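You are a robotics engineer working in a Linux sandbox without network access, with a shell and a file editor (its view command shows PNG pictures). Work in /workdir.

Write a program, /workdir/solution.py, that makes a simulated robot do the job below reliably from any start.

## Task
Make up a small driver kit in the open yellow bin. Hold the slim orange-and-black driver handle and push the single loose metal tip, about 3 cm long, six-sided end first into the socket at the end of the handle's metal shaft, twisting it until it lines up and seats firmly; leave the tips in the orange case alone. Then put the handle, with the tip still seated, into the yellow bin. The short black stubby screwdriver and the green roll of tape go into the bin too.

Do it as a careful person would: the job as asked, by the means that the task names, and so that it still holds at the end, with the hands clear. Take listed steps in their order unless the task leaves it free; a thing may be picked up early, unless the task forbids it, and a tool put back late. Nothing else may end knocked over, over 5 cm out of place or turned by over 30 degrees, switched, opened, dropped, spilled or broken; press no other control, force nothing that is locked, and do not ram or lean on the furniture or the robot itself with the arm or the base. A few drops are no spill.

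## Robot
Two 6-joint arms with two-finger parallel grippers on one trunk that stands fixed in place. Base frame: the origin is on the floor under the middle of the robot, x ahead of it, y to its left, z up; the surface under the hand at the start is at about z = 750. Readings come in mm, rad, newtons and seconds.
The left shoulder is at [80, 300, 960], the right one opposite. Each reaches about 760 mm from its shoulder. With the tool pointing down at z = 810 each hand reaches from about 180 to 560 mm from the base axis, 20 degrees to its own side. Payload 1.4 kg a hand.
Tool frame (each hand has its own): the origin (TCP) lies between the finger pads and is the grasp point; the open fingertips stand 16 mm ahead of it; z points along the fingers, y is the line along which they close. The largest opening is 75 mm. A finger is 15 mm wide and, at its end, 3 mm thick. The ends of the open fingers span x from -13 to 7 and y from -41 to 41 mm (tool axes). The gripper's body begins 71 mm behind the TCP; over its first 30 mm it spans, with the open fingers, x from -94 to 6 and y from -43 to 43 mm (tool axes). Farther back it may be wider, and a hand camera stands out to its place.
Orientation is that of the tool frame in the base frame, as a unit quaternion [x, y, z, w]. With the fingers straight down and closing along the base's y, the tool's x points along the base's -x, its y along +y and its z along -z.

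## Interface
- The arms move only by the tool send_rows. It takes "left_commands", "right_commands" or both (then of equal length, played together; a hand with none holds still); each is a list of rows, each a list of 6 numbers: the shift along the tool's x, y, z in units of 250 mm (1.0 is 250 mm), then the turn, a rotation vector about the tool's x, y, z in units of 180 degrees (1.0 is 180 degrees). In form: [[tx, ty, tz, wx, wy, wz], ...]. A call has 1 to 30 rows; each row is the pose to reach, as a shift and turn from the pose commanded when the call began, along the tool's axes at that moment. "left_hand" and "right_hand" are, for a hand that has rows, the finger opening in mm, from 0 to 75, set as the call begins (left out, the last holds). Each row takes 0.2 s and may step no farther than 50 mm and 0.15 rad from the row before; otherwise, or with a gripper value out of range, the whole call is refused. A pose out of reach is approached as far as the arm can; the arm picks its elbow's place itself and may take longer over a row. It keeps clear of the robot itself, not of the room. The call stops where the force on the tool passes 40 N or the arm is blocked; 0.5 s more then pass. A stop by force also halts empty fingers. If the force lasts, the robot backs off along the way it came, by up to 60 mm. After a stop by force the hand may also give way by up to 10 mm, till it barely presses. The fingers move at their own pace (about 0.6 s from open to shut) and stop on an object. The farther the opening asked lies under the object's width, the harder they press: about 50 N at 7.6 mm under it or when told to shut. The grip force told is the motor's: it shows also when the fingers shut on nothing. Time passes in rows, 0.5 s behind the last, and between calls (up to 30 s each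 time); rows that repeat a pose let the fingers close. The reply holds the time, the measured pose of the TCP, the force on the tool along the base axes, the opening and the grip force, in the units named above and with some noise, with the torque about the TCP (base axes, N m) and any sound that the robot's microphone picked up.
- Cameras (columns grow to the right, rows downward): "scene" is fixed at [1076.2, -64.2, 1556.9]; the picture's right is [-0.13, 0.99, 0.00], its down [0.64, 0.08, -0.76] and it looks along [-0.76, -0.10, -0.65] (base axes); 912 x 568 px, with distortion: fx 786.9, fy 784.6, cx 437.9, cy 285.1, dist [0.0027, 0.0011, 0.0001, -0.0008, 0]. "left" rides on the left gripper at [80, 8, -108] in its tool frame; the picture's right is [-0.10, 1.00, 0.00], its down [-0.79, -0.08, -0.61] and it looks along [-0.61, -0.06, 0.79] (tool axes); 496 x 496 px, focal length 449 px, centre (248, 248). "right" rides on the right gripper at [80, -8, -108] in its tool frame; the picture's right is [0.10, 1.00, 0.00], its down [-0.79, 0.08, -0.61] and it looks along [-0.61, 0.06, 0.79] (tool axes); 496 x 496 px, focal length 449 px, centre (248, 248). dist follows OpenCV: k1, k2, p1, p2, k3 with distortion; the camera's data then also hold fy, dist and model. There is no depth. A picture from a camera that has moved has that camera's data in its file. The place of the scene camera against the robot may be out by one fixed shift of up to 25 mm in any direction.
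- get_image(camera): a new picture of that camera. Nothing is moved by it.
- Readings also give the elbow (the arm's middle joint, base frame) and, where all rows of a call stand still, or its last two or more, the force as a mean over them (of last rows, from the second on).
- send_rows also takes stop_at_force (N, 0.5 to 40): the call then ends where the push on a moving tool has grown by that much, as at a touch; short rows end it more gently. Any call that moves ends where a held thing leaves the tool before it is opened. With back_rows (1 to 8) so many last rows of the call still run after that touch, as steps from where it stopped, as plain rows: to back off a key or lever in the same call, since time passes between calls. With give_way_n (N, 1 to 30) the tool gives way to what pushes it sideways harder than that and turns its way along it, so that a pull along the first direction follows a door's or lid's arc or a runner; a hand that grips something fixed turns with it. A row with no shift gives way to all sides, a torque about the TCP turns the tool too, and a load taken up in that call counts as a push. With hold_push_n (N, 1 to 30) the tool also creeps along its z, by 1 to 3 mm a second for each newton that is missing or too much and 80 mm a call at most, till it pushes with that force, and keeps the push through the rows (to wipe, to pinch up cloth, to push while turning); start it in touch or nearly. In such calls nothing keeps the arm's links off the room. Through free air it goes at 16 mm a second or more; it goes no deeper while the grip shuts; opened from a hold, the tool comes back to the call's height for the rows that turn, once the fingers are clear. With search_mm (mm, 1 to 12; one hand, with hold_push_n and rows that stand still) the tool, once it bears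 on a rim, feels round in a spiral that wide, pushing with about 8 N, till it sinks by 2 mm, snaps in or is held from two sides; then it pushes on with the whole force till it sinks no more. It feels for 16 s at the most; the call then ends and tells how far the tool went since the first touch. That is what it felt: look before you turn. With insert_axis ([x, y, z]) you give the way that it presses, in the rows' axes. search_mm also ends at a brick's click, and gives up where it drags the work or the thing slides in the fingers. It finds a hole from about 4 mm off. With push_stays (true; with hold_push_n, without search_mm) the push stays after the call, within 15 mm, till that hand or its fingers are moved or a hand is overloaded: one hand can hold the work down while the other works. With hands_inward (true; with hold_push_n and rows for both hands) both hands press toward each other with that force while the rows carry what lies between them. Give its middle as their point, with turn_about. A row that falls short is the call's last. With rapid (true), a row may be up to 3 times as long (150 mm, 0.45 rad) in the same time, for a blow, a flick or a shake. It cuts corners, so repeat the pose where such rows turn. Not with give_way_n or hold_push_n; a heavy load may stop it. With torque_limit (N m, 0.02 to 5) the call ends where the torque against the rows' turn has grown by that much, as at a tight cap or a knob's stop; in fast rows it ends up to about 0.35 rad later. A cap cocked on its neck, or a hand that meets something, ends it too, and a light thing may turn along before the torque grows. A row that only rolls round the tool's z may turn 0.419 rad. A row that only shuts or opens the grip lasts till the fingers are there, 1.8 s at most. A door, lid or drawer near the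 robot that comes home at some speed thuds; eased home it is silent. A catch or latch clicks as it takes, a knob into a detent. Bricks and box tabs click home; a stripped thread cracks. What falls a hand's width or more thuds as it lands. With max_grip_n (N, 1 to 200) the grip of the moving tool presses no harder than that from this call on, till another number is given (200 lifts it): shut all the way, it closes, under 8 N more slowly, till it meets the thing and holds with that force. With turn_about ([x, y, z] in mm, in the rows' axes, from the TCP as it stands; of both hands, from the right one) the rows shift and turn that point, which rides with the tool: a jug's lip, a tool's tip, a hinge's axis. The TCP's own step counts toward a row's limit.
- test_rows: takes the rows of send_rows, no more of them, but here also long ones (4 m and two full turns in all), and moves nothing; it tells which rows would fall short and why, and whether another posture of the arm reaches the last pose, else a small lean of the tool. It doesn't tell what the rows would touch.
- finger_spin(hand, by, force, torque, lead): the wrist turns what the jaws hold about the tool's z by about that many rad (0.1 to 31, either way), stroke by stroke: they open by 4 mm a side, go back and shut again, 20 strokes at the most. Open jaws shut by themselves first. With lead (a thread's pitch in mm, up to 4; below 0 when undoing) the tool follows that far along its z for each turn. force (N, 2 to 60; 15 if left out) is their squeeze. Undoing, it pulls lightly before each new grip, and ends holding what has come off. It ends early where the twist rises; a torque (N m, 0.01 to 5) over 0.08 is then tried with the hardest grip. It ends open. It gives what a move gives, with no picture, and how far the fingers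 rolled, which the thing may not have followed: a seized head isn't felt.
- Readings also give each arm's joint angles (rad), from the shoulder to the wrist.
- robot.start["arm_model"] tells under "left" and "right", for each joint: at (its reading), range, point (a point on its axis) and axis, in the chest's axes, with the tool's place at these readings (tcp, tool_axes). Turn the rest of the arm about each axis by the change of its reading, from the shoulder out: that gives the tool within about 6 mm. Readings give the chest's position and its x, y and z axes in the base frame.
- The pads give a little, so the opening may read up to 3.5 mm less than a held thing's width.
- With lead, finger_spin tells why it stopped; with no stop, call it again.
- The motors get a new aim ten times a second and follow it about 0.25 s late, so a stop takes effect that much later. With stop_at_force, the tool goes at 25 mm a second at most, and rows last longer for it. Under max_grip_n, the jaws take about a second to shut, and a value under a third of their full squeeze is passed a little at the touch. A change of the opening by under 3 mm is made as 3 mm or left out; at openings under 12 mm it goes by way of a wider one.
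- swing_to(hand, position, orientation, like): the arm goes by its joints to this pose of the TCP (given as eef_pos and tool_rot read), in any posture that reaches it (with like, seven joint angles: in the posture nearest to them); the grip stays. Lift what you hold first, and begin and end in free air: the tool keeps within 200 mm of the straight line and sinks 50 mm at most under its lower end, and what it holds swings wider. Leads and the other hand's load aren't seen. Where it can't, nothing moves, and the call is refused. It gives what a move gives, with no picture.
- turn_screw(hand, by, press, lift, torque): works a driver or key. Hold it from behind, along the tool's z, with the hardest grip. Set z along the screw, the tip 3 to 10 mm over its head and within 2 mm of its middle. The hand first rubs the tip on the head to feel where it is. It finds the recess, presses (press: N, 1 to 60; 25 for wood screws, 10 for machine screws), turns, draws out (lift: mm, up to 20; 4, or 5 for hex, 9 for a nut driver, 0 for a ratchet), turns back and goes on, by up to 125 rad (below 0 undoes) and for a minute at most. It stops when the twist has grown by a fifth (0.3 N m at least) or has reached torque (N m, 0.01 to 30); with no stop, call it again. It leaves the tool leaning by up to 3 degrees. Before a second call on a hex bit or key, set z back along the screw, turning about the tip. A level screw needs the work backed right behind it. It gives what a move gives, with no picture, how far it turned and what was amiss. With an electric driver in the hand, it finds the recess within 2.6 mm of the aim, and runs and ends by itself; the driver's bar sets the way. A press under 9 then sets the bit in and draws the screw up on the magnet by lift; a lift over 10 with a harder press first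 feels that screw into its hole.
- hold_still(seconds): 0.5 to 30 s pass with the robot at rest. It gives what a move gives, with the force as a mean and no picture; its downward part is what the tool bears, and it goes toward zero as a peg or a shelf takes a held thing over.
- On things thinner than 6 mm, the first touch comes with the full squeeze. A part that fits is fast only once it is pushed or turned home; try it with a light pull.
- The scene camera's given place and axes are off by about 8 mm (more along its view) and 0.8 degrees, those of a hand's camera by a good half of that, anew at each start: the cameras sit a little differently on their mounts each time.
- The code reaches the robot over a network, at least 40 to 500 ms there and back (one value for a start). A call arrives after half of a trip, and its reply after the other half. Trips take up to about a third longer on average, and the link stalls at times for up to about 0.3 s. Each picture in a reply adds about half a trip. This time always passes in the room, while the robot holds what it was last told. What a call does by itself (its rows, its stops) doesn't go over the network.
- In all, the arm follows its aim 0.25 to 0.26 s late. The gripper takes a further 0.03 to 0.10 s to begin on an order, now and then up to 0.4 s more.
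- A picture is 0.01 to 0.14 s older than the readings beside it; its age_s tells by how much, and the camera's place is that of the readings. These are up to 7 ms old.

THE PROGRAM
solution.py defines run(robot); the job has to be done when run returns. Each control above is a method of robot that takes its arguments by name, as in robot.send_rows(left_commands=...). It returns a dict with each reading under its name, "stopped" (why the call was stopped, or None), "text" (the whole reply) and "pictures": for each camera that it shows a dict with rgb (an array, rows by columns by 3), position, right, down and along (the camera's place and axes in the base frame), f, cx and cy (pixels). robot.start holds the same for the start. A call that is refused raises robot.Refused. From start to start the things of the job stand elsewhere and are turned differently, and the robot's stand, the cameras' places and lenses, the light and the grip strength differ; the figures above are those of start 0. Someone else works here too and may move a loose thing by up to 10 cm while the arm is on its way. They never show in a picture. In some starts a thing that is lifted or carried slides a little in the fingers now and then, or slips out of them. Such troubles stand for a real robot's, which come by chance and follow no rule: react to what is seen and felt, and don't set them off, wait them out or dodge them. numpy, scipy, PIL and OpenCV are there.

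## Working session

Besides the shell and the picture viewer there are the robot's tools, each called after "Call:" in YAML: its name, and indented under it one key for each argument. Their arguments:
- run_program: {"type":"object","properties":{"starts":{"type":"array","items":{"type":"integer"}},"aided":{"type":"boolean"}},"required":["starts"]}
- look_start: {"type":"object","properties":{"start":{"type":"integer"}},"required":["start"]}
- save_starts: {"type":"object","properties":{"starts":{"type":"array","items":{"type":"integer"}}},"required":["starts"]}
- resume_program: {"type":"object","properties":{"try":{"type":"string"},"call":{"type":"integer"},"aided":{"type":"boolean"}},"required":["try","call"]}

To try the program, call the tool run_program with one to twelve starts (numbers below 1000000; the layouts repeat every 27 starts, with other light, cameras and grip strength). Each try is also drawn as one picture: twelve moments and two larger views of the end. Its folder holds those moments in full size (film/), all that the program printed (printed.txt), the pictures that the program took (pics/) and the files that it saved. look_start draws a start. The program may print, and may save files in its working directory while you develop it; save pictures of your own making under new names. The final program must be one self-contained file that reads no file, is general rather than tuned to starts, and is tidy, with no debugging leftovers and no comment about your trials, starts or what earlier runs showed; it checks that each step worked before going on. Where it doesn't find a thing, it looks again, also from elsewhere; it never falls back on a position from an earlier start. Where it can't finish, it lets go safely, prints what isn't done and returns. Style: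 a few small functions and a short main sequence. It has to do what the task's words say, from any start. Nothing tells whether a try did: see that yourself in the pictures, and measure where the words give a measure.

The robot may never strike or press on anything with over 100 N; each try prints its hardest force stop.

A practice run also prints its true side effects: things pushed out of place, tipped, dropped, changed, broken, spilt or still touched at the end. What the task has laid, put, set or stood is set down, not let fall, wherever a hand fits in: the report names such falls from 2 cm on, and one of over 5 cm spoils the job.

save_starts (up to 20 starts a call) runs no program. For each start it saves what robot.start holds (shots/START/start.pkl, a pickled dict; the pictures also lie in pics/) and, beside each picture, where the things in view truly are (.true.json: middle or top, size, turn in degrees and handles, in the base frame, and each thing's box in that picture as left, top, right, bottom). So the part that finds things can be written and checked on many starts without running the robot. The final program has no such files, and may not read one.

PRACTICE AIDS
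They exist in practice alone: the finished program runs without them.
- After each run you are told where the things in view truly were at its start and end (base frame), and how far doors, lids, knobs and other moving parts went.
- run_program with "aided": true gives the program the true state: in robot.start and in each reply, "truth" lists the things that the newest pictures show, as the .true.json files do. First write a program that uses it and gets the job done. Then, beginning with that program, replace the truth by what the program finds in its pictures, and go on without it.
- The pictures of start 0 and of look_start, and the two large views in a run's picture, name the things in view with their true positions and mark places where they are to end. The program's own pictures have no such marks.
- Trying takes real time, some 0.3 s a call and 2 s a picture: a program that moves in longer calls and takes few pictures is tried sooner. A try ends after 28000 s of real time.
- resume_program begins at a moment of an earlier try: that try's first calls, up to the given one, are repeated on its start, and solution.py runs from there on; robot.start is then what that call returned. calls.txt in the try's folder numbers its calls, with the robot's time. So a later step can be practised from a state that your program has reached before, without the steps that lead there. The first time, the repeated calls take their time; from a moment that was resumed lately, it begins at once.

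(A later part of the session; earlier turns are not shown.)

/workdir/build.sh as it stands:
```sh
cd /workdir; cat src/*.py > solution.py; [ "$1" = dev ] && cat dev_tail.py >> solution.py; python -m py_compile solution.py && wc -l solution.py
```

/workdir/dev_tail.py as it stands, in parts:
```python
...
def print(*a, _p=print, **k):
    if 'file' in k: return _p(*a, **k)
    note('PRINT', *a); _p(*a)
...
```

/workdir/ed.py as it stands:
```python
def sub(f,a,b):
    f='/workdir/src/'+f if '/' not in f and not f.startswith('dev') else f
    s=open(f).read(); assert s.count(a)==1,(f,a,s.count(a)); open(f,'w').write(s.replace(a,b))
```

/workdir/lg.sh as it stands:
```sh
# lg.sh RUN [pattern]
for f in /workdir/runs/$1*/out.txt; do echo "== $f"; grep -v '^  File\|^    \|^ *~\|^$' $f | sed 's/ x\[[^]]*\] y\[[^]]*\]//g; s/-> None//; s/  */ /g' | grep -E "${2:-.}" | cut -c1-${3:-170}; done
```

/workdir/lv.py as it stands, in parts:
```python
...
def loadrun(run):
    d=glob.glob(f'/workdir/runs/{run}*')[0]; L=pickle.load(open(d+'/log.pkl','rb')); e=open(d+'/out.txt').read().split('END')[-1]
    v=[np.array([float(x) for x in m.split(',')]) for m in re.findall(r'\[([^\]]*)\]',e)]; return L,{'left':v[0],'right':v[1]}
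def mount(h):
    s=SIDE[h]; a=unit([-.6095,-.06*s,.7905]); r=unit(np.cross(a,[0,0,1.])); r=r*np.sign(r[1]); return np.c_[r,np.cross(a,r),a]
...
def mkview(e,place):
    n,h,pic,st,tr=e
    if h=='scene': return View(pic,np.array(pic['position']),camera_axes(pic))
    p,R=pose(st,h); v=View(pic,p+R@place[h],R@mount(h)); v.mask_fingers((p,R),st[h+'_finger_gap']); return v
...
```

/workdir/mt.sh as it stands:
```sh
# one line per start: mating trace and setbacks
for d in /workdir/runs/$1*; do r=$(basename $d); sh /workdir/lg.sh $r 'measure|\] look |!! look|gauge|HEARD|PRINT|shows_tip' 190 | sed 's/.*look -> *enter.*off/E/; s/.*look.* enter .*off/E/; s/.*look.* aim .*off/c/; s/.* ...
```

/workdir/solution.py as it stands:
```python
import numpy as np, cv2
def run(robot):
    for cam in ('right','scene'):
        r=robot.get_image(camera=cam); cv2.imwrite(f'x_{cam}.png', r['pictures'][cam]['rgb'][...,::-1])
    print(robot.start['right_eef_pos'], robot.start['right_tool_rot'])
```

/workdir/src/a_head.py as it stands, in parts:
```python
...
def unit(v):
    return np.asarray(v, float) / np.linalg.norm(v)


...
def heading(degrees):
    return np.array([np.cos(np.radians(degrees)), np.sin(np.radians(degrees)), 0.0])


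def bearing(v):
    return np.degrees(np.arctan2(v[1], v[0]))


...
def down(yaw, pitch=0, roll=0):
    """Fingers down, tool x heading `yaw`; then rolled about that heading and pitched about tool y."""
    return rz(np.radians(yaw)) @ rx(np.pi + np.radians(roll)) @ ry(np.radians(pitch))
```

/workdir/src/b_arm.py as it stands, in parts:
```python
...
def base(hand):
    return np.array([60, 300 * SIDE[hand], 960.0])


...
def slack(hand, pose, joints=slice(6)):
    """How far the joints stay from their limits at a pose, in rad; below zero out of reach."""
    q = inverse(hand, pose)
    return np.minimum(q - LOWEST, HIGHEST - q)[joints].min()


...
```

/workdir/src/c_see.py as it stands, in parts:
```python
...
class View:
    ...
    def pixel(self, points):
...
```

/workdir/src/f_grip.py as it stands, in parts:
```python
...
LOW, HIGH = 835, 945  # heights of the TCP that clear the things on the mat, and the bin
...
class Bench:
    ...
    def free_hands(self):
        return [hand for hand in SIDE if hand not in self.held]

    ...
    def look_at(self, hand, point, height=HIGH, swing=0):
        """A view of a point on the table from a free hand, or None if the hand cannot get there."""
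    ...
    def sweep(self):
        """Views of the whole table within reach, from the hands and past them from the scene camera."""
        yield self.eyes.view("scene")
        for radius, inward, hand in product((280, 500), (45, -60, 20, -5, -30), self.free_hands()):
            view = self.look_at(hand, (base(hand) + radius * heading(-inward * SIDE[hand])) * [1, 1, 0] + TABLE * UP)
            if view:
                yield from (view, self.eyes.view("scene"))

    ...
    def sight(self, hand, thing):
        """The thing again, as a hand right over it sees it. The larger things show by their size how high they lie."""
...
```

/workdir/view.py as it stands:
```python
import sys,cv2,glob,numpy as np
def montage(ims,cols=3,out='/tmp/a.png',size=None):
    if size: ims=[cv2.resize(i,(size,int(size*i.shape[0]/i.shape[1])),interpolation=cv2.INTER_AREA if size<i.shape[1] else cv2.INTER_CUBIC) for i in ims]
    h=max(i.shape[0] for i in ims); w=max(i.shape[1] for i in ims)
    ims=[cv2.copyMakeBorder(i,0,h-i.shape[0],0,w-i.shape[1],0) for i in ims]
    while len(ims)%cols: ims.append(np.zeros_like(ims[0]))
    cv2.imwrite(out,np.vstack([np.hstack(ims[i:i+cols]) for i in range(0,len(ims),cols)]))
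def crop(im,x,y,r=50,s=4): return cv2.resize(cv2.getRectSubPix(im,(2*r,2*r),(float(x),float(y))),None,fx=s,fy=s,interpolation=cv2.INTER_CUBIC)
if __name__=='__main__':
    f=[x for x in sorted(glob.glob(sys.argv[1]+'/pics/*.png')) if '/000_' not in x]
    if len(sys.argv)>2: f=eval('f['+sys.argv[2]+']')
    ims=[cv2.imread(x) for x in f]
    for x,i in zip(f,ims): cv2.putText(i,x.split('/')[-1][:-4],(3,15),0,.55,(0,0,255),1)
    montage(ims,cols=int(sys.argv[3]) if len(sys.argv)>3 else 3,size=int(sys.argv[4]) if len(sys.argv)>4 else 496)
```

View /tmp/a.png

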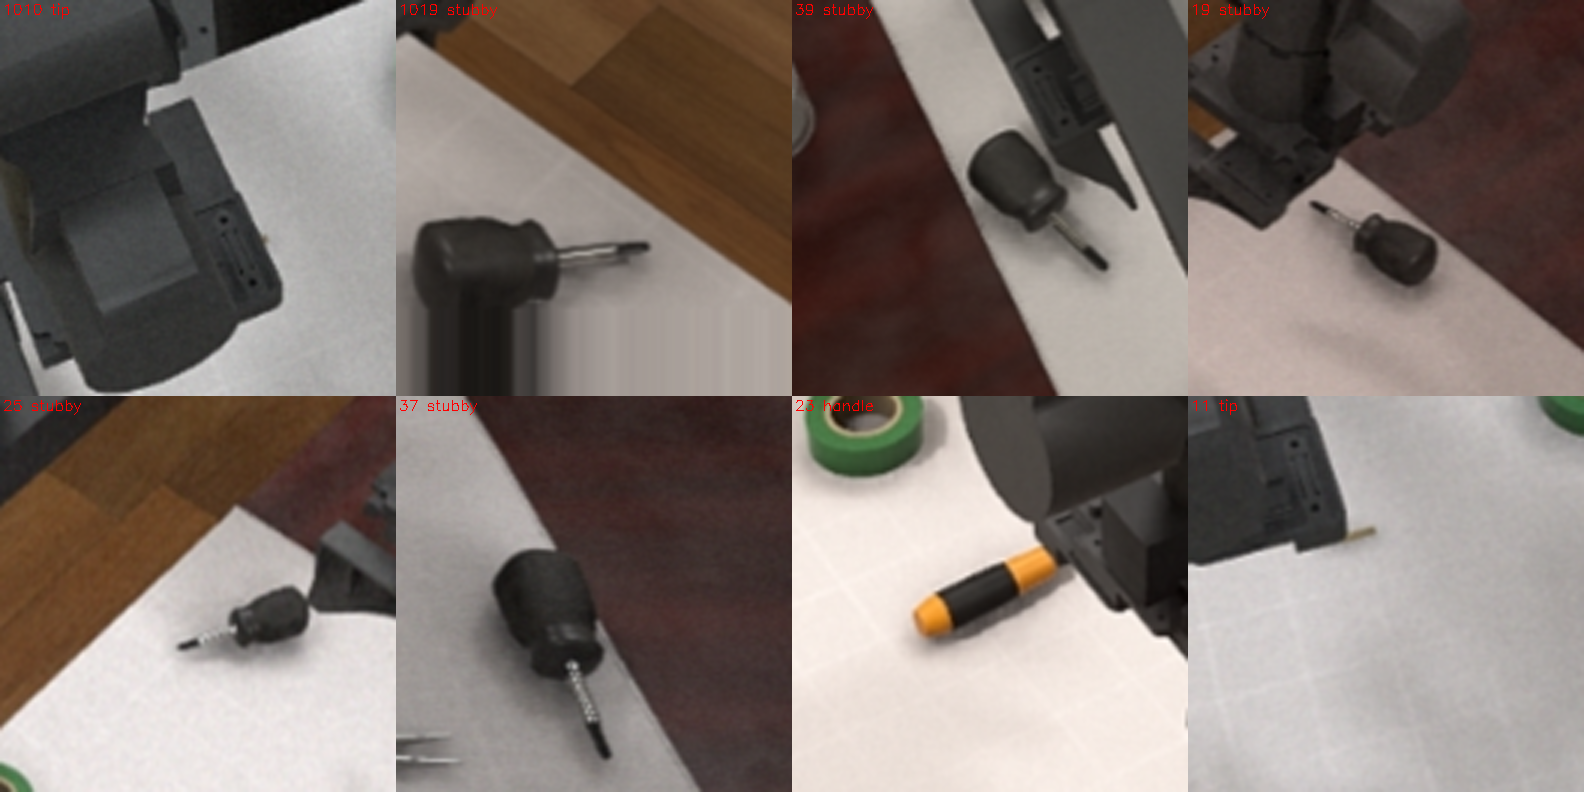

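```bash
cd /workdir && sh build.sh dev && echo "ATTEMPTS = 4" >> solution.py && python -c "import solution"
```

```text
1544 solution.py
```

Call:
run_program:
  starts: [184,142,211,169]

```text
start 184: the program ran to its end; ended at 1836 s after 863 calls; force stops 0; side effects: none; picture: runs/069_start184/film.png
truly, at the start (base frame, mm): bit handle middle [226.0, 297.0, 759.0], turned -45.0 degrees; parts bin middle [555.0, 21.0, 816.0], turned 136.0 degrees; insulating tape middle [366.0, 272.0, 759.0], turned 56.0 degrees; stubby screwdriver middle [73.0, 477.0, 766.0], turned -57.0 degrees; laptop bottom shell middle [529.0, 434.0, 775.0], turned 135.0 degrees; T10 star bit middle [350.0, 117.0, 752.0], turned -45.0 degrees; laptop display middle [550.0, 435.0, 758.0], turned 135.0 degrees; tweezers middle [214.0, 505.0, 754.0], turned 135.0 degrees; tweezers leg middle [211.0, 498.0, 754.0], turned to -0.0 degrees (shut 0.0, open 6.0); soldering iron cord middle [713.0, 251.0, 778.0]; white aerial wire middle [670.0, 473.0, 762.0]; display hinge rail middle [711.0, 336.0, 754.0], turned -138.0 degrees; steel parts dish middle [233.0, 587.0, 759.0], turned 131.0 degrees; disc drive tray middle [733.0, 233.0, 764.0], slid to 0.0 (shut 0.0, open 95.0); laptop speaker middle [396.0, 641.0, 756.0], turned 150.0 degrees; grey aerial wire middle [698.0, 491.0, 769.0]
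truly, at the end (base frame, mm): bit handle middle [606.0, 17.0, 767.0], turned -38.0 degrees; parts bin middle [553.0, 24.0, 816.0], turned 136.0 degrees; insulating tape middle [579.0, 76.0, 768.0], turned 134.0 degrees; stubby screwdriver middle [73.0, 477.0, 766.0], turned -57.0 degrees; tweezers middle [214.0, 505.0, 754.0], turned 135.0 degrees; tweezers leg middle [211.0, 498.0, 754.0], turned to -0.0 degrees (shut 0.0, open 6.0); steel parts dish middle [233.0, 587.0, 759.0], turned 131.0 degrees; laptop bottom shell middle [529.0, 434.0, 775.0], turned 135.0 degrees; laptop display middle [550.0, 435.0, 758.0], turned 135.0 degrees; bit case lid middle [401.0, 680.0, 753.0], turned to 180.0 degrees (shut 0.0, open 180.0); latch block middle [385.0, 710.0, 757.0], turned 155.0 degrees; fan rotor middle [571.0, 622.0, 765.0], turned to 0.0 degrees (shut 0.0, open 360.0); small plastic cup middle [85.0, 693.0, 772.0], turned 135.0 degrees; white aerial wire middle [670.0, 473.0, 762.0]; cleaning pen middle [400.0, 794.0, 756.0], turned 33.0 degrees; grey aerial wire middle [698.0, 491.0, 769.0]
truly, parts that move: tweezers leg turns from 0 (shut) to 6 (open) degrees: -0 at the start, -0 to -0 on the way, -0 at the end; disc drive tray slides from 0 (shut) to 95 (open) mm: 0 at the start, 0 to 0 on the way, 0 at the end; bit case lid turns from 0 (shut) to 180 (open) degrees: 180 at the start, 180 to 180 on the way, 180 at the end; fan rotor turns from 0 (shut) to 360 (open) degrees: 0 at the start, 0 to 0 on the way, 0 at the end; bench socket switch turns from -14 (shut) to 14 (open) degrees: -14 at the start, -14 to -14 on the way, -14 at the end; disc drive eject button slides from 0 (shut) to 2 (open) mm: -0 at the start, -0 to -0 on the way, -0 at the end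; multimeter dial turns from 0 (shut) to 120 (open) degrees: 0 at the start, 0 to 0 on the way, 0 at the end
Setback: the stubby was not found.
Setback: the stubby was not found.
Setback: the stubby was not found.
Setback: the stubby was not found.
Not done: the stubby is not in the bin.

start 142: the program ran to its end; ended at 989 s after 477 calls; force stops 0; side effects: none; picture: runs/069_start142/film.png
truly, at the start (base frame, mm): bit handle middle [520.0, 0.0, 759.0], turned -90.0 degrees; parts bin middle [557.0, -428.0, 816.0], turned 91.0 degrees; insulating tape middle [470.0, -136.0, 759.0], turned -7.0 degrees; stubby screwdriver middle [548.0, 77.0, 766.0], turned 129.0 degrees; T10 star bit middle [480.0, -215.0, 752.0], turned -90.0 degrees; tweezers leg middle [652.0, 153.0, 754.0], turned to -0.0 degrees (shut 0.0, open 6.0); tweezers middle [658.0, 156.0, 754.0], turned 90.0 degrees; small plastic cup middle [700.0, 380.0, 772.0], turned 90.0 degrees; foam swab middle [718.0, 434.0, 753.0], turned 1.0 degrees; steel parts dish middle [730.0, 200.0, 759.0], turned 86.0 degrees; soldering iron plug middle [715.0, -570.0, 807.0], turned 90.0 degrees; multimeter middle [762.0, 500.0, 770.0], turned 90.0 degrees; multimeter dial middle [769.0, 500.0, 783.0], turned to 0.0 degrees (shut 0.0, open 120.0)
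truly, at the end (base frame, mm): bit handle middle [559.0, -449.0, 763.0], turned -86.0 degrees; parts bin middle [561.0, -424.0, 812.0], turned 91.0 degrees; insulating tape middle [626.0, -396.0, 763.0], turned 55.0 degrees; stubby screwdriver middle [548.0, -404.0, 770.0], turned -179.0 degrees
truly, parts that move: tweezers leg turns from 0 (shut) to 6 (open) degrees: -0 at the start, -0 to -0 on the way, -0 at the end; multimeter dial turns from 0 (shut) to 120 (open) degrees: 0 at the start, 0 to 0 on the way, 0 at the end; bench socket switch turns from -14 (shut) to 14 (open) degrees: -14 at the start, -14 to -14 on the way, -14 at the end; disc drive eject button slides from 0 (shut) to 2 (open) mm: -0 at the start, -0 to -0 on the way, -0 at the end; bit case lid turns from 0 (shut) to 180 (open) degrees: 180 at the start, 180 to 180 on the way, 180 at the end; disc drive tray slides from 0 (shut) to 95 (open) mm: 0 at the start, 0 to 0 on the way, 0 at the end; hinge leaf turns from 0 (shut) to 175 (open) degrees: -0 at the start, -0 to -0 on the way, -0 at the end

start 211: the program ran to its end; ended at 999 s after 543 calls; force stops 0; side effects: none; picture: runs/069_start211/film.png
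truly, at the start (base frame, mm): bit handle middle [226.0, 297.0, 759.0], turned -45.0 degrees; parts bin middle [555.0, 21.0, 816.0], turned 136.0 degrees; insulating tape middle [366.0, 272.0, 759.0], turned 56.0 degrees; stubby screwdriver middle [73.0, 477.0, 766.0], turned -57.0 degrees; laptop bottom shell middle [529.0, 434.0, 775.0], turned 135.0 degrees; laptop display middle [550.0, 435.0, 758.0], turned 135.0 degrees; tweezers middle [214.0, 505.0, 754.0], turned 135.0 degrees; tweezers leg middle [211.0, 498.0, 754.0], turned to -0.0 degrees (shut 0.0, open 6.0); soldering iron cord middle [713.0, 251.0, 778.0]; white aerial wire middle [670.0, 473.0, 762.0]; display hinge rail middle [711.0, 336.0, 754.0], turned -138.0 degrees; steel parts dish middle [233.0, 587.0, 759.0], turned 131.0 degrees; disc drive tray middle [733.0, 233.0, 764.0], slid to 0.0 (shut 0.0, open 95.0); grey aerial wire middle [698.0, 491.0, 769.0]; disc drive middle [743.0, 238.0, 765.0], turned 142.0 degrees; palm rest middle [752.0, 241.0, 756.0], turned 135.0 degrees
truly, at the end (base frame, mm): bit handle middle [615.0, 23.0, 765.0], turned -41.0 degrees; parts bin middle [563.0, 26.0, 816.0], turned 136.0 degrees; insulating tape middle [594.0, 89.0, 797.0], turned 146.0 degrees; tweezers middle [214.0, 505.0, 754.0], turned 135.0 degrees; tweezers leg middle [211.0, 498.0, 754.0], turned to -0.0 degrees (shut 0.0, open 6.0); steel parts dish middle [233.0, 587.0, 759.0], turned 131.0 degrees; laptop bottom shell middle [533.0, 433.0, 775.0], turned 135.0 degrees; laptop display middle [550.0, 435.0, 758.0], turned 135.0 degrees; white aerial wire middle [671.0, 473.0, 762.0]; grey aerial wire middle [698.0, 491.0, 769.0]
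truly, parts that move: tweezers leg turns from 0 (shut) to 6 (open) degrees: -0 at the start, -0 to -0 on the way, -0 at the end; disc drive tray slides from 0 (shut) to 95 (open) mm: 0 at the start, 0 to 0 on the way, 0 at the end; bench socket switch turns from -14 (shut) to 14 (open) degrees: -14 at the start, -14 to -14 on the way, -14 at the end; disc drive eject button slides from 0 (shut) to 2 (open) mm: -0 at the start, -0 to -0 on the way, -0 at the end; bit case lid turns from 0 (shut) to 180 (open) degrees: 180 at the start, 180 to 180 on the way, 180 at the end; fan rotor turns from 0 (shut) to 360 (open) degrees: 0 at the start, 0 to 0 on the way, 0 at the end
Setback: a move was cut short: out of reach.
Setback: the right hand does not hold the tip.
Setback: a move was cut short: out of reach.

start 169: the program ran to its end; ended at 629 s after 349 calls; force stops 0; side effects: none; picture: runs/069_start169/film.png
truly, at the start (base frame, mm): bit handle middle [520.0, 0.0, 759.0], turned -90.0 degrees; parts bin middle [557.0, -428.0, 816.0], turned 91.0 degrees; insulating tape middle [470.0, -136.0, 759.0], turned -7.0 degrees; stubby screwdriver middle [548.0, 77.0, 766.0], turned 129.0 degrees; T10 star bit middle [480.0, -215.0, 752.0], turned -90.0 degrees; tweezers leg middle [652.0, 153.0, 754.0], turned to -0.0 degrees (shut 0.0, open 6.0); tweezers middle [658.0, 156.0, 754.0], turned 90.0 degrees; small plastic cup middle [700.0, 380.0, 772.0], turned 90.0 degrees; steel parts dish middle [730.0, 200.0, 759.0], turned 86.0 degrees; soldering iron plug middle [715.0, -570.0, 807.0], turned 90.0 degrees
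truly, at the end (base frame, mm): bit handle middle [565.0, -449.0, 763.0], turned -92.0 degrees; parts bin middle [554.0, -424.0, 812.0], turned 87.0 degrees; insulating tape middle [625.0, -394.0, 792.0], turned 42.0 degrees; stubby screwdriver middle [600.0, -391.0, 770.0], turned 175.0 degrees
truly, parts that move: tweezers leg turns from 0 (shut) to 6 (open) degrees: -0 at the start, -0 to -0 on the way, -0 at the end; bench socket switch turns from -14 (shut) to 14 (open) degrees: -14 at the start, -14 to -14 on the way, -14 at the end; disc drive eject button slides from 0 (shut) to 2 (open) mm: -0 at the start, -0 to -0 on the way, -0 at the end; bit case lid turns from 0 (shut) to 180 (open) degrees: 180 at the start, 180 to 180 on the way, 180 at the end; disc drive tray slides from 0 (shut) to 95 (open) mm: 0 at the start, 0 to 0 on the way, 0 at the end; hinge leaf turns from 0 (shut) to 175 (open) degrees: -0 at the start, -0 to -0 on the way, -0 at the end
```

```bash
cd /workdir; sh mt.sh 069 900; sh lg.sh 069_start184 'candidates stubby' 130 | awk 'NR<34'; sh lg.sh 069_start211 'STOP|PRINT|!!' 200
```

```text
069_start142 M(43.9 f44. t18.7 -30.) M(43.3 f44.8 t18.7 -30.) P [-7.1 -0.6 3.9] P [-7.2 0.2 -1.5] c [-1.2 0.1 -1.9] E [1.5 -0.1 -0.] E [4.2 -0.1 -0.1] g7.59 snap g12.48 S True 

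069_start169 M(42.9 f60.8 t18.3 0.) M(43.1 f58.8 t18.5 0.) P [-6.6 -0.3 -9.5] P [-8.2 -0.8 -2.8] c [-1.2 0.5 -2.2] c [-1.6 -0.1 -1.6] c [-0.2 -0. -1.9] E [-0.4 -1.5 -1.9] E [0.7 -0.9 -0.1] E [0.9 -0.9 -0.] E [5.2 0.2 -0.6] g8.32 snap g13.52 S True 

069_start184 M(46.7 f62.2 t17.9 -30.) M(45.6 f65.2 t17.9 -30.) P [-7.1 1.6 -2.4] P [-7.4 0.9 -1.6] c [-1.9 1.2 -3.] c [-1. 0.5 -2.7] c [-1. 0.5 -2.5] c [-0.9 0.6 -2.6] c [-0.6 0.3 -2.3] E [1. 0.2 -0.4] E [1.9 0.3 -0.2] E [3.4 0.3 -0.3] g6.98 snap g11.51 S True !! the stubby was not found. !! the stubby was not found. !! the stubby was not found. !! the stubby was not found. !! Not done: the stubby is not in the bin. 

069_start211 !! a move was cut short: out of reach. !! the right hand does not hold the tip. M(49.2 f57.6 t17.7 0.) M(47.1 f59.2 t17.7 -0.) P [-6.7 -0.3 -5.3] P [-7.1 2.7 -1.2] c [-1. 0.9 -3.2] c [-0.8 -0.1 -2.9] c [-1.1 -0.3 -2.4] E [1.5 -0.1 -0.5] E [3.4 0. -0.5] g7.47 snap g11.54 S True !! a move was cut short: out of reach. 

== /workdir/runs/069_start184/out.txt
 [237] candidates stubby [330. 50. 750.] 520 -> (stubby[557.9 228.1] 126 s0.48, stubby[717.2 147.9] 125 s0.18) 
 [243] candidates stubby [557.9 228.1 767. ] 160 -> (stubby[670.8 192.6] 331 s0.33, stubby[502.7 334.9] 301 s0.16) 
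 [248] candidates stubby [330. 50. 750.] 520 -> (stubby[371.8 219.8] 156 s0.06) 
 [248] candidates stubby [330. 50. 750.] 520 -> (stubby[398.3 497.9] 57 s0.16, stubby[384.6 405.3] 124 s0.16) 
 [257] candidates stubby [330. 50. 750.] 520 -> (stubby[253.5 34. ] 181 s0.02) 
 [257] candidates stubby [330. 50. 750.] 520 -> (stubby[717.2 147.9] 125 s0.18) 
 [262] candidates stubby [330. 50. 750.] 520 -> (stubby[262.5 583.8] 108 s0.17, stubby[ 57.4 531. ] 320 s0.13) 
 [262] candidates stubby [330. 50. 750.] 520 -> (stubby[398.3 498.1] 57 s0.19, stubby[295.5 578. ] 235 s0.17) 
 [268] candidates stubby [330. 50. 750.] 520 -> () 
 [268] candidates stubby [330. 50. 750.] 520 -> (stubby[398.7 498.1] 57 s0.19, stubby[295.2 579.7] 237 s0.19) 
 [274] candidates stubby [330. 50. 750.] 520 -> (stubby[180. 123.9] 131 s0.11, stubby[545.3 136.7] 250 s0.09) 
 [274] candidates stubby [330. 50. 750.] 520 -> (stubby[387.4 405.7] 127 s0.21, stubby[714.1 150.4] 125 s0.18) 
 [280] candidates stubby [330. 50. 750.] 520 -> (stubby[ 206.8 -159.3] 263 s0.13, stubby[ 579.3 -196.4] 125 s0.09) 
 [280] candidates stubby [330. 50. 750.] 520 -> (stubby[387. 405.9] 127 s0.21, stubby[717.2 147.9] 125 s0.17) 
 [285] candidates stubby [330. 50. 750.] 520 -> (stubby[487.9 320.1] 300 s0.15, stubby[556.4 379.7] 212 s0.12) 
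 [285] candidates stubby [330. 50. 750.] 520 -> (stubby[717.3 147.8] 125 s0.17) 
 [290] candidates stubby [330. 50. 750.] 520 -> (stubby[ 234. -247.] 90 s0.12, stubby[ 571.3 -414.3] 101 s0.10) 
 [290] candidates stubby [330. 50. 750.] 520 -> (stubby[583.1 232.5] 147 s0.18) 
 [295] candidates stubby [330. 50. 750.] 520 -> (stubby[396.8 512. ] 51 s0.12, stubby[493.1 558.3] 288 s0.12) 
 [295] candidates stubby [330. 50. 750.] 520 -> (stubby[717.2 147.9] 125 s0.17) 
 [300] candidates stubby [330. 50. 750.] 520 -> () 
 [300] candidates stubby [330. 50. 750.] 520 -> (stubby[717.2 147.9] 125 s0.17, stubby[530.8 258.5] 126 s0.15) 
 [306] candidates stubby [330. 50. 750.] 520 -> (stubby[ 715.2 -333.7] 245 s0.08) 
 [306] candidates stubby [330. 50. 750.] 520 -> (stubby[294. 142.6] 314 s0.21, stubby[387.8 405.5] 127 s0.18) 
 [315] candidates stubby [330. 50. 750.] 520 -> (stubby[612.6 298.6] 157 s0.57, stubby[691.2 276.2] 220 s0.47) 
 [319] candidates stubby [612.6 298.6 767. ] 160 -> (stubby[678.1 254.1] 52 s0.39, stubby[699.6 270.7] 52 s0.39) 
 [323] candidates stubby [691.2 276.2 767. ] 160 -> (stubby[656.2 232.2] 216 s0.42, stubby[700.4 271.3] 51 s0.38) 
 [323] candidates stubby [330. 50. 750.] 520 -> (stubby[717.6 147.5] 125 s0.17, stubby[493.4 296.8] 321 s0.15) 
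 [328] candidates stubby [330. 50. 750.] 520 -> (stubby[398.1 566.8] 40 s0.20) 
 [328] candidates stubby [330. 50. 750.] 520 -> (stubby[489.4 299.4] 322 s0.27, stubby[716.8 148.3] 125 s0.18) 
 [334] candidates stubby [330. 50. 750.] 520 -> () 
 [334] candidates stubby [330. 50. 750.] 520 -> (stubby[463.9 325.8] 322 s0.17, stubby[398.3 497.9] 57 s0.17) 
== /workdir/runs/069_start211/out.txt
 [111] STOP None ["row 1 (row 1: the arm can't take that pose from this posture; short by 0.0 mm and 0.052 rad)"]
 [111] !! set_gap Failed('a move was cut short: out of reach')
[111] PRINT Setback: a move was cut short: out of reach.
 [164] !! pick Failed('the right hand does not hold the tip')
[164] PRINT Setback: the right hand does not hold the tip.
 [528] STOP None ['row 1 (row 1: the arm is stretched; short by 0.0 mm and 0.087 rad)']
 [528] !! set_gap Failed('a move was cut short: out of reach')
[528] PRINT Setback: a move was cut short: out of reach.
```

```bash
cd /workdir && python - <<'E'
from lv import *
L,place=loadrun('069_start184'); ims=[]
for e in L:
    if e[0] in (237,261,262,268) and e[1]!='geo':
        im=np.ascontiguousarray(e[2]['rgb'][...,::-1]).copy(); v=mkview(e,place); px=v.pixel(np.array([[60,497,767.]]))[0]
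        cv2.circle(im,tuple(px.astype(int)),25,(0,0,255),1); cv2.putText(im,f'{e[0]}',(2,14),0,.5,(0,0,255),1); ims.append(cv2.resize(im,(int(im.shape[1]*400/im.shape[0]),400)))
montage(ims,2)
E
```

```text
(no output)
```

View /tmp/a.png

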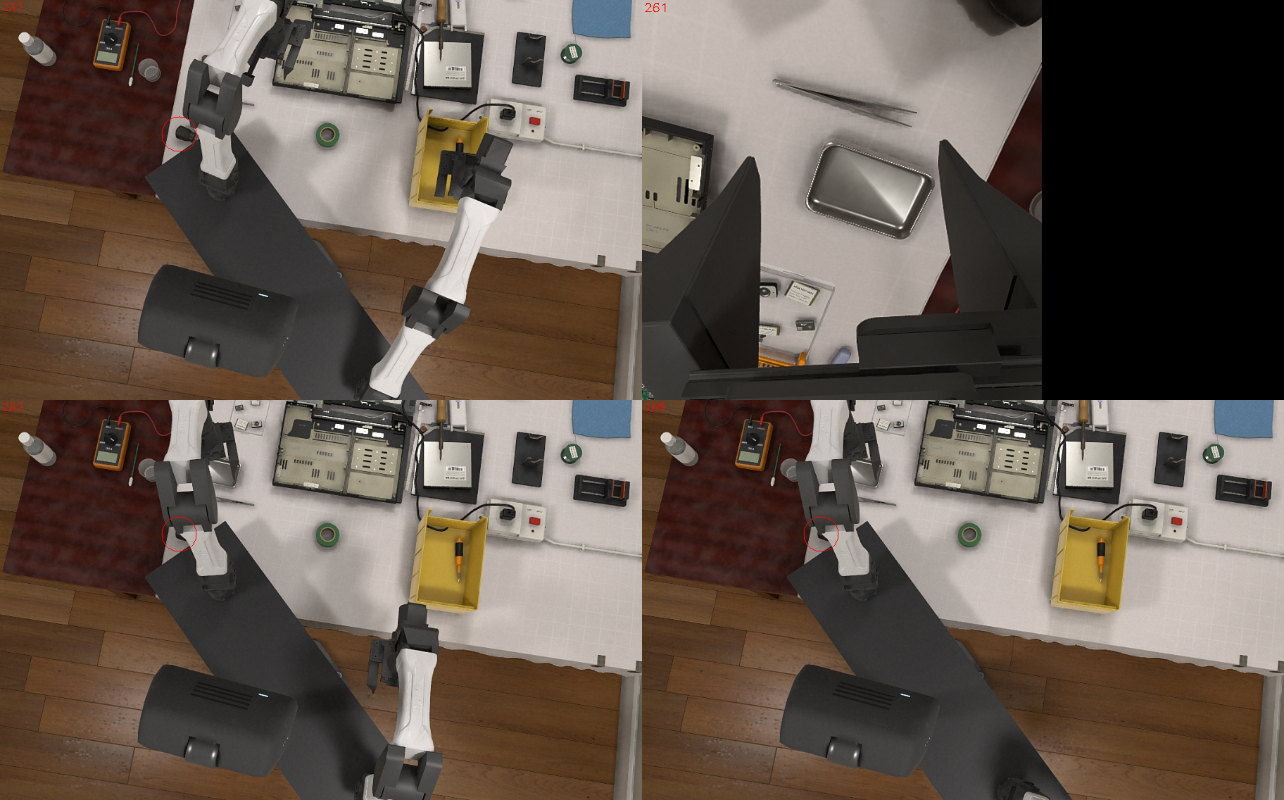

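```bash
cd /workdir && cat > /tmp/g9.py <<'E'
from lv import *
hand='left'; given=np.array([79.5,8,-108.]); A=mount(hand)
for r in (130,170,220):
  point=np.append((base(hand)+r*heading(60))[:2],750)
  for height in (HIGH,LOW):
    o=[]
    for swing in (0,60):
      for pitch in (40,30,20,10):
        R=down(bearing(base(hand)-point)+swing,pitch); eye,sight=R@given,R@[-.55,0,1]
        p=point-eye+sight*(height+eye[2]-point[2])/sight[2]; out=(p-base(hand))*[1,1,0]
        pose=p+unit(out)*max(0,240-np.linalg.norm(out)),R
        u=(point-pose[0]-eye)@(R@A); o.append(f'{swing}/{pitch}: s{slack(hand,pose):.2f} r{np.linalg.norm(out):.0f} {(u[:2]/u[2]*449+248).round()}')
    print(r,height,*o,sep=' | ')
E
PYTHONPATH=$PYTHONPATH:. python /tmp/g9.py; sh lg.sh 069_start211 . 170 | grep -E '^ ?\[(10[5-9]|11[0-2]|15[5-9]|16[0-4]|52[0-9])\]'
```

```text
130 | 945 | 0/40: s-0.23 r187 [267. 105.] | 0/30: s-0.09 r152 [266.  48.] | 0/20: s0.06 r118 [268. -16.] | 0/10: s0.21 r83 [276. -90.] | 60/40: s-0.10 r171 [330. 105.] | 60/30: s0.06 r148 [370.  90.] | 60/20: s0.22 r132 [411. 100.] | 60/10: s0.33 r122 [435. 139.]
130 | 835 | 0/40: s0.11 r165 [265.  26.] | 0/30: s0.28 r150 [264. -26.] | 0/20: s0.45 r135 [265. -84.] | 0/10: s0.63 r120 [ 267. -151.] | 60/40: s0.29 r157 [393.  56.] | 60/30: s0.46 r147 [428.  43.] | 60/20: s0.61 r139 [463.  42.] | 60/10: s0.74 r132 [496.  54.]
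170 | 945 | 0/40: s-0.23 r227 [269. 158.] | 0/30: s-0.09 r192 [267. 107.] | 0/20: s0.06 r158 [266.  52.] | 0/10: s0.21 r122 [268.  -9.] | 60/40: s-0.09 r210 [297. 147.] | 60/30: s0.07 r188 [326. 129.] | 60/20: s0.21 r171 [356. 127.] | 60/10: s0.32 r160 [379. 141.]
170 | 835 | 0/40: s0.11 r205 [267. 106.] | 0/30: s0.28 r190 [266.  66.] | 0/20: s0.45 r175 [265.  25.] | 0/10: s0.63 r160 [265. -19.] | 60/40: s0.30 r196 [336. 116.] | 60/30: s0.46 r187 [359. 104.] | 60/20: s0.61 r179 [382.  98.] | 60/10: s0.74 r172 [404. 100.]
220 | 945 | 0/40: s-0.35 r277 [269. 176.] | 0/30: s-0.09 r242 [269. 176.] | 0/20: s0.06 r208 [268. 130.] | 0/10: s0.21 r172 [267.  78.] | 60/40: s-0.11 r259 [269. 176.] | 60/30: s0.07 r238 [271. 175.] | 60/20: s0.21 r221 [292. 163.] | 60/10: s0.31 r208 [311. 160.]
220 | 835 | 0/40: s0.06 r255 [269. 176.] | 0/30: s0.28 r240 [269. 175.] | 0/20: s0.45 r225 [268. 144.] | 0/10: s0.63 r210 [267. 111.] | 60/40: s0.30 r246 [269. 176.] | 60/30: s0.47 r237 [275. 172.] | 60/20: s0.61 r229 [288. 163.] | 60/10: s0.73 r222 [302. 157.]
 [106] touch right [349. 134.2 765. ] -> True [ 0.1 -0.6 6.3]
 [107] sight_tip right tip[349. 134.2] 135 s0.82 6.30 -> tip[345.8 136.3] 135 s0.82 
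 [108] touch right [345.8 136.3 771.3] -> False [-1.1 -0.6 0.5]
 [109] sight_tip right tip[345.8 136.3] 135 s0.82 6.80 -> tip[345.9 135. ] 135 s0.82 
 [110] set_gap right 0 2.8
 [111] STOP None ["row 1 (row 1: the arm can't take that pose from this posture; short by 0.0 mm and 0.052 rad)"]
 [111] !! set_gap Failed('a move was cut short: out of reach')
[111] PRINT Setback: a move was cut short: out of reach.
 [155] touch right [337.7 124.3 765. ] -> True [-1.5 0.7 5.4]
 [156] sight_tip right tip[333.8 128.3] 134 s0.89 5.40 -> tip[335.8 129.4] 134 s0.89 
 [157] touch right [339.7 125.4 770.4] -> False [ 2.8 -0.2 1. ]
 [158] sight_tip right tip[335.8 129.4] 134 s0.89 6.40 -> tip[336.4 129.7] 134 s0.89 
 [159] touch right [340.3 125.7 771.4] -> False [-1.3 -2.3 -0.2]
 [160] sight_tip right tip[336.4 129.7] 134 s0.89 6.20 -> tip[335.4 129.3] 134 s0.89 
 [161] touch right [339.3 125.3 771.2] -> False [1. 0.9 0.2]
 [162] sight_tip right tip[335.4 129.3] 134 s0.89 6.40 -> tip[334.8 129.3] 134 s0.89 
 [163] set_gap right 0 200 2.0
 [164] set_gap right 16 16.0
 [164] !! pick Failed('the right hand does not hold the tip')
[164] PRINT Setback: the right hand does not hold the tip.
 [521] fit_bin bin[562.9 34.5] 44.5 [489.1 -37.4 986.7] -> (bin[566.7 34.8] 43.5, 0.91) 
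[521] put right [601.9 68.1 768. ] 45
 [526] touch right [601.9 68.1 768. ] -9 -> True [15.1 5.3 38.3]
 [528] STOP None ['row 1 (row 1: the arm is stretched; short by 0.0 mm and 0.087 rad)']
 [528] !! set_gap Failed('a move was cut short: out of reach')
[528] PRINT Setback: a move was cut short: out of reach.
```

```bash
cd /workdir && cat > /tmp/e.py <<'E'
from ed import sub
sub('f_grip.py','''        for radius, inward, hand in product((280, 500), (45, -60, 20, -5, -30), self.free_hands()):
            view = self.look_at(hand, (base(hand) + radius * heading(-inward * SIDE[hand])) * [1, 1, 0] + TABLE * UP)
''','''        rings = (180, 60), (500, 0), (330, 0)  # how far from an arm's base, and how far the hand is swung round
        for (radius, swing), inward, hand in product(rings, (45, -65, 20, -5, -35), self.free_hands()):
            point = (base(hand) + radius * heading(-inward * SIDE[hand])) * [1, 1, 0] + TABLE * UP
            view = self.look_at(hand, point, HIGH, swing * SIDE[hand])
''')
E
PYTHONPATH=$PYTHONPATH:. python /tmp/e.py; sh build.sh dev && echo "ATTEMPTS = 4" >> solution.py && python -c "import solution"
```

```text
1546 solution.py
```

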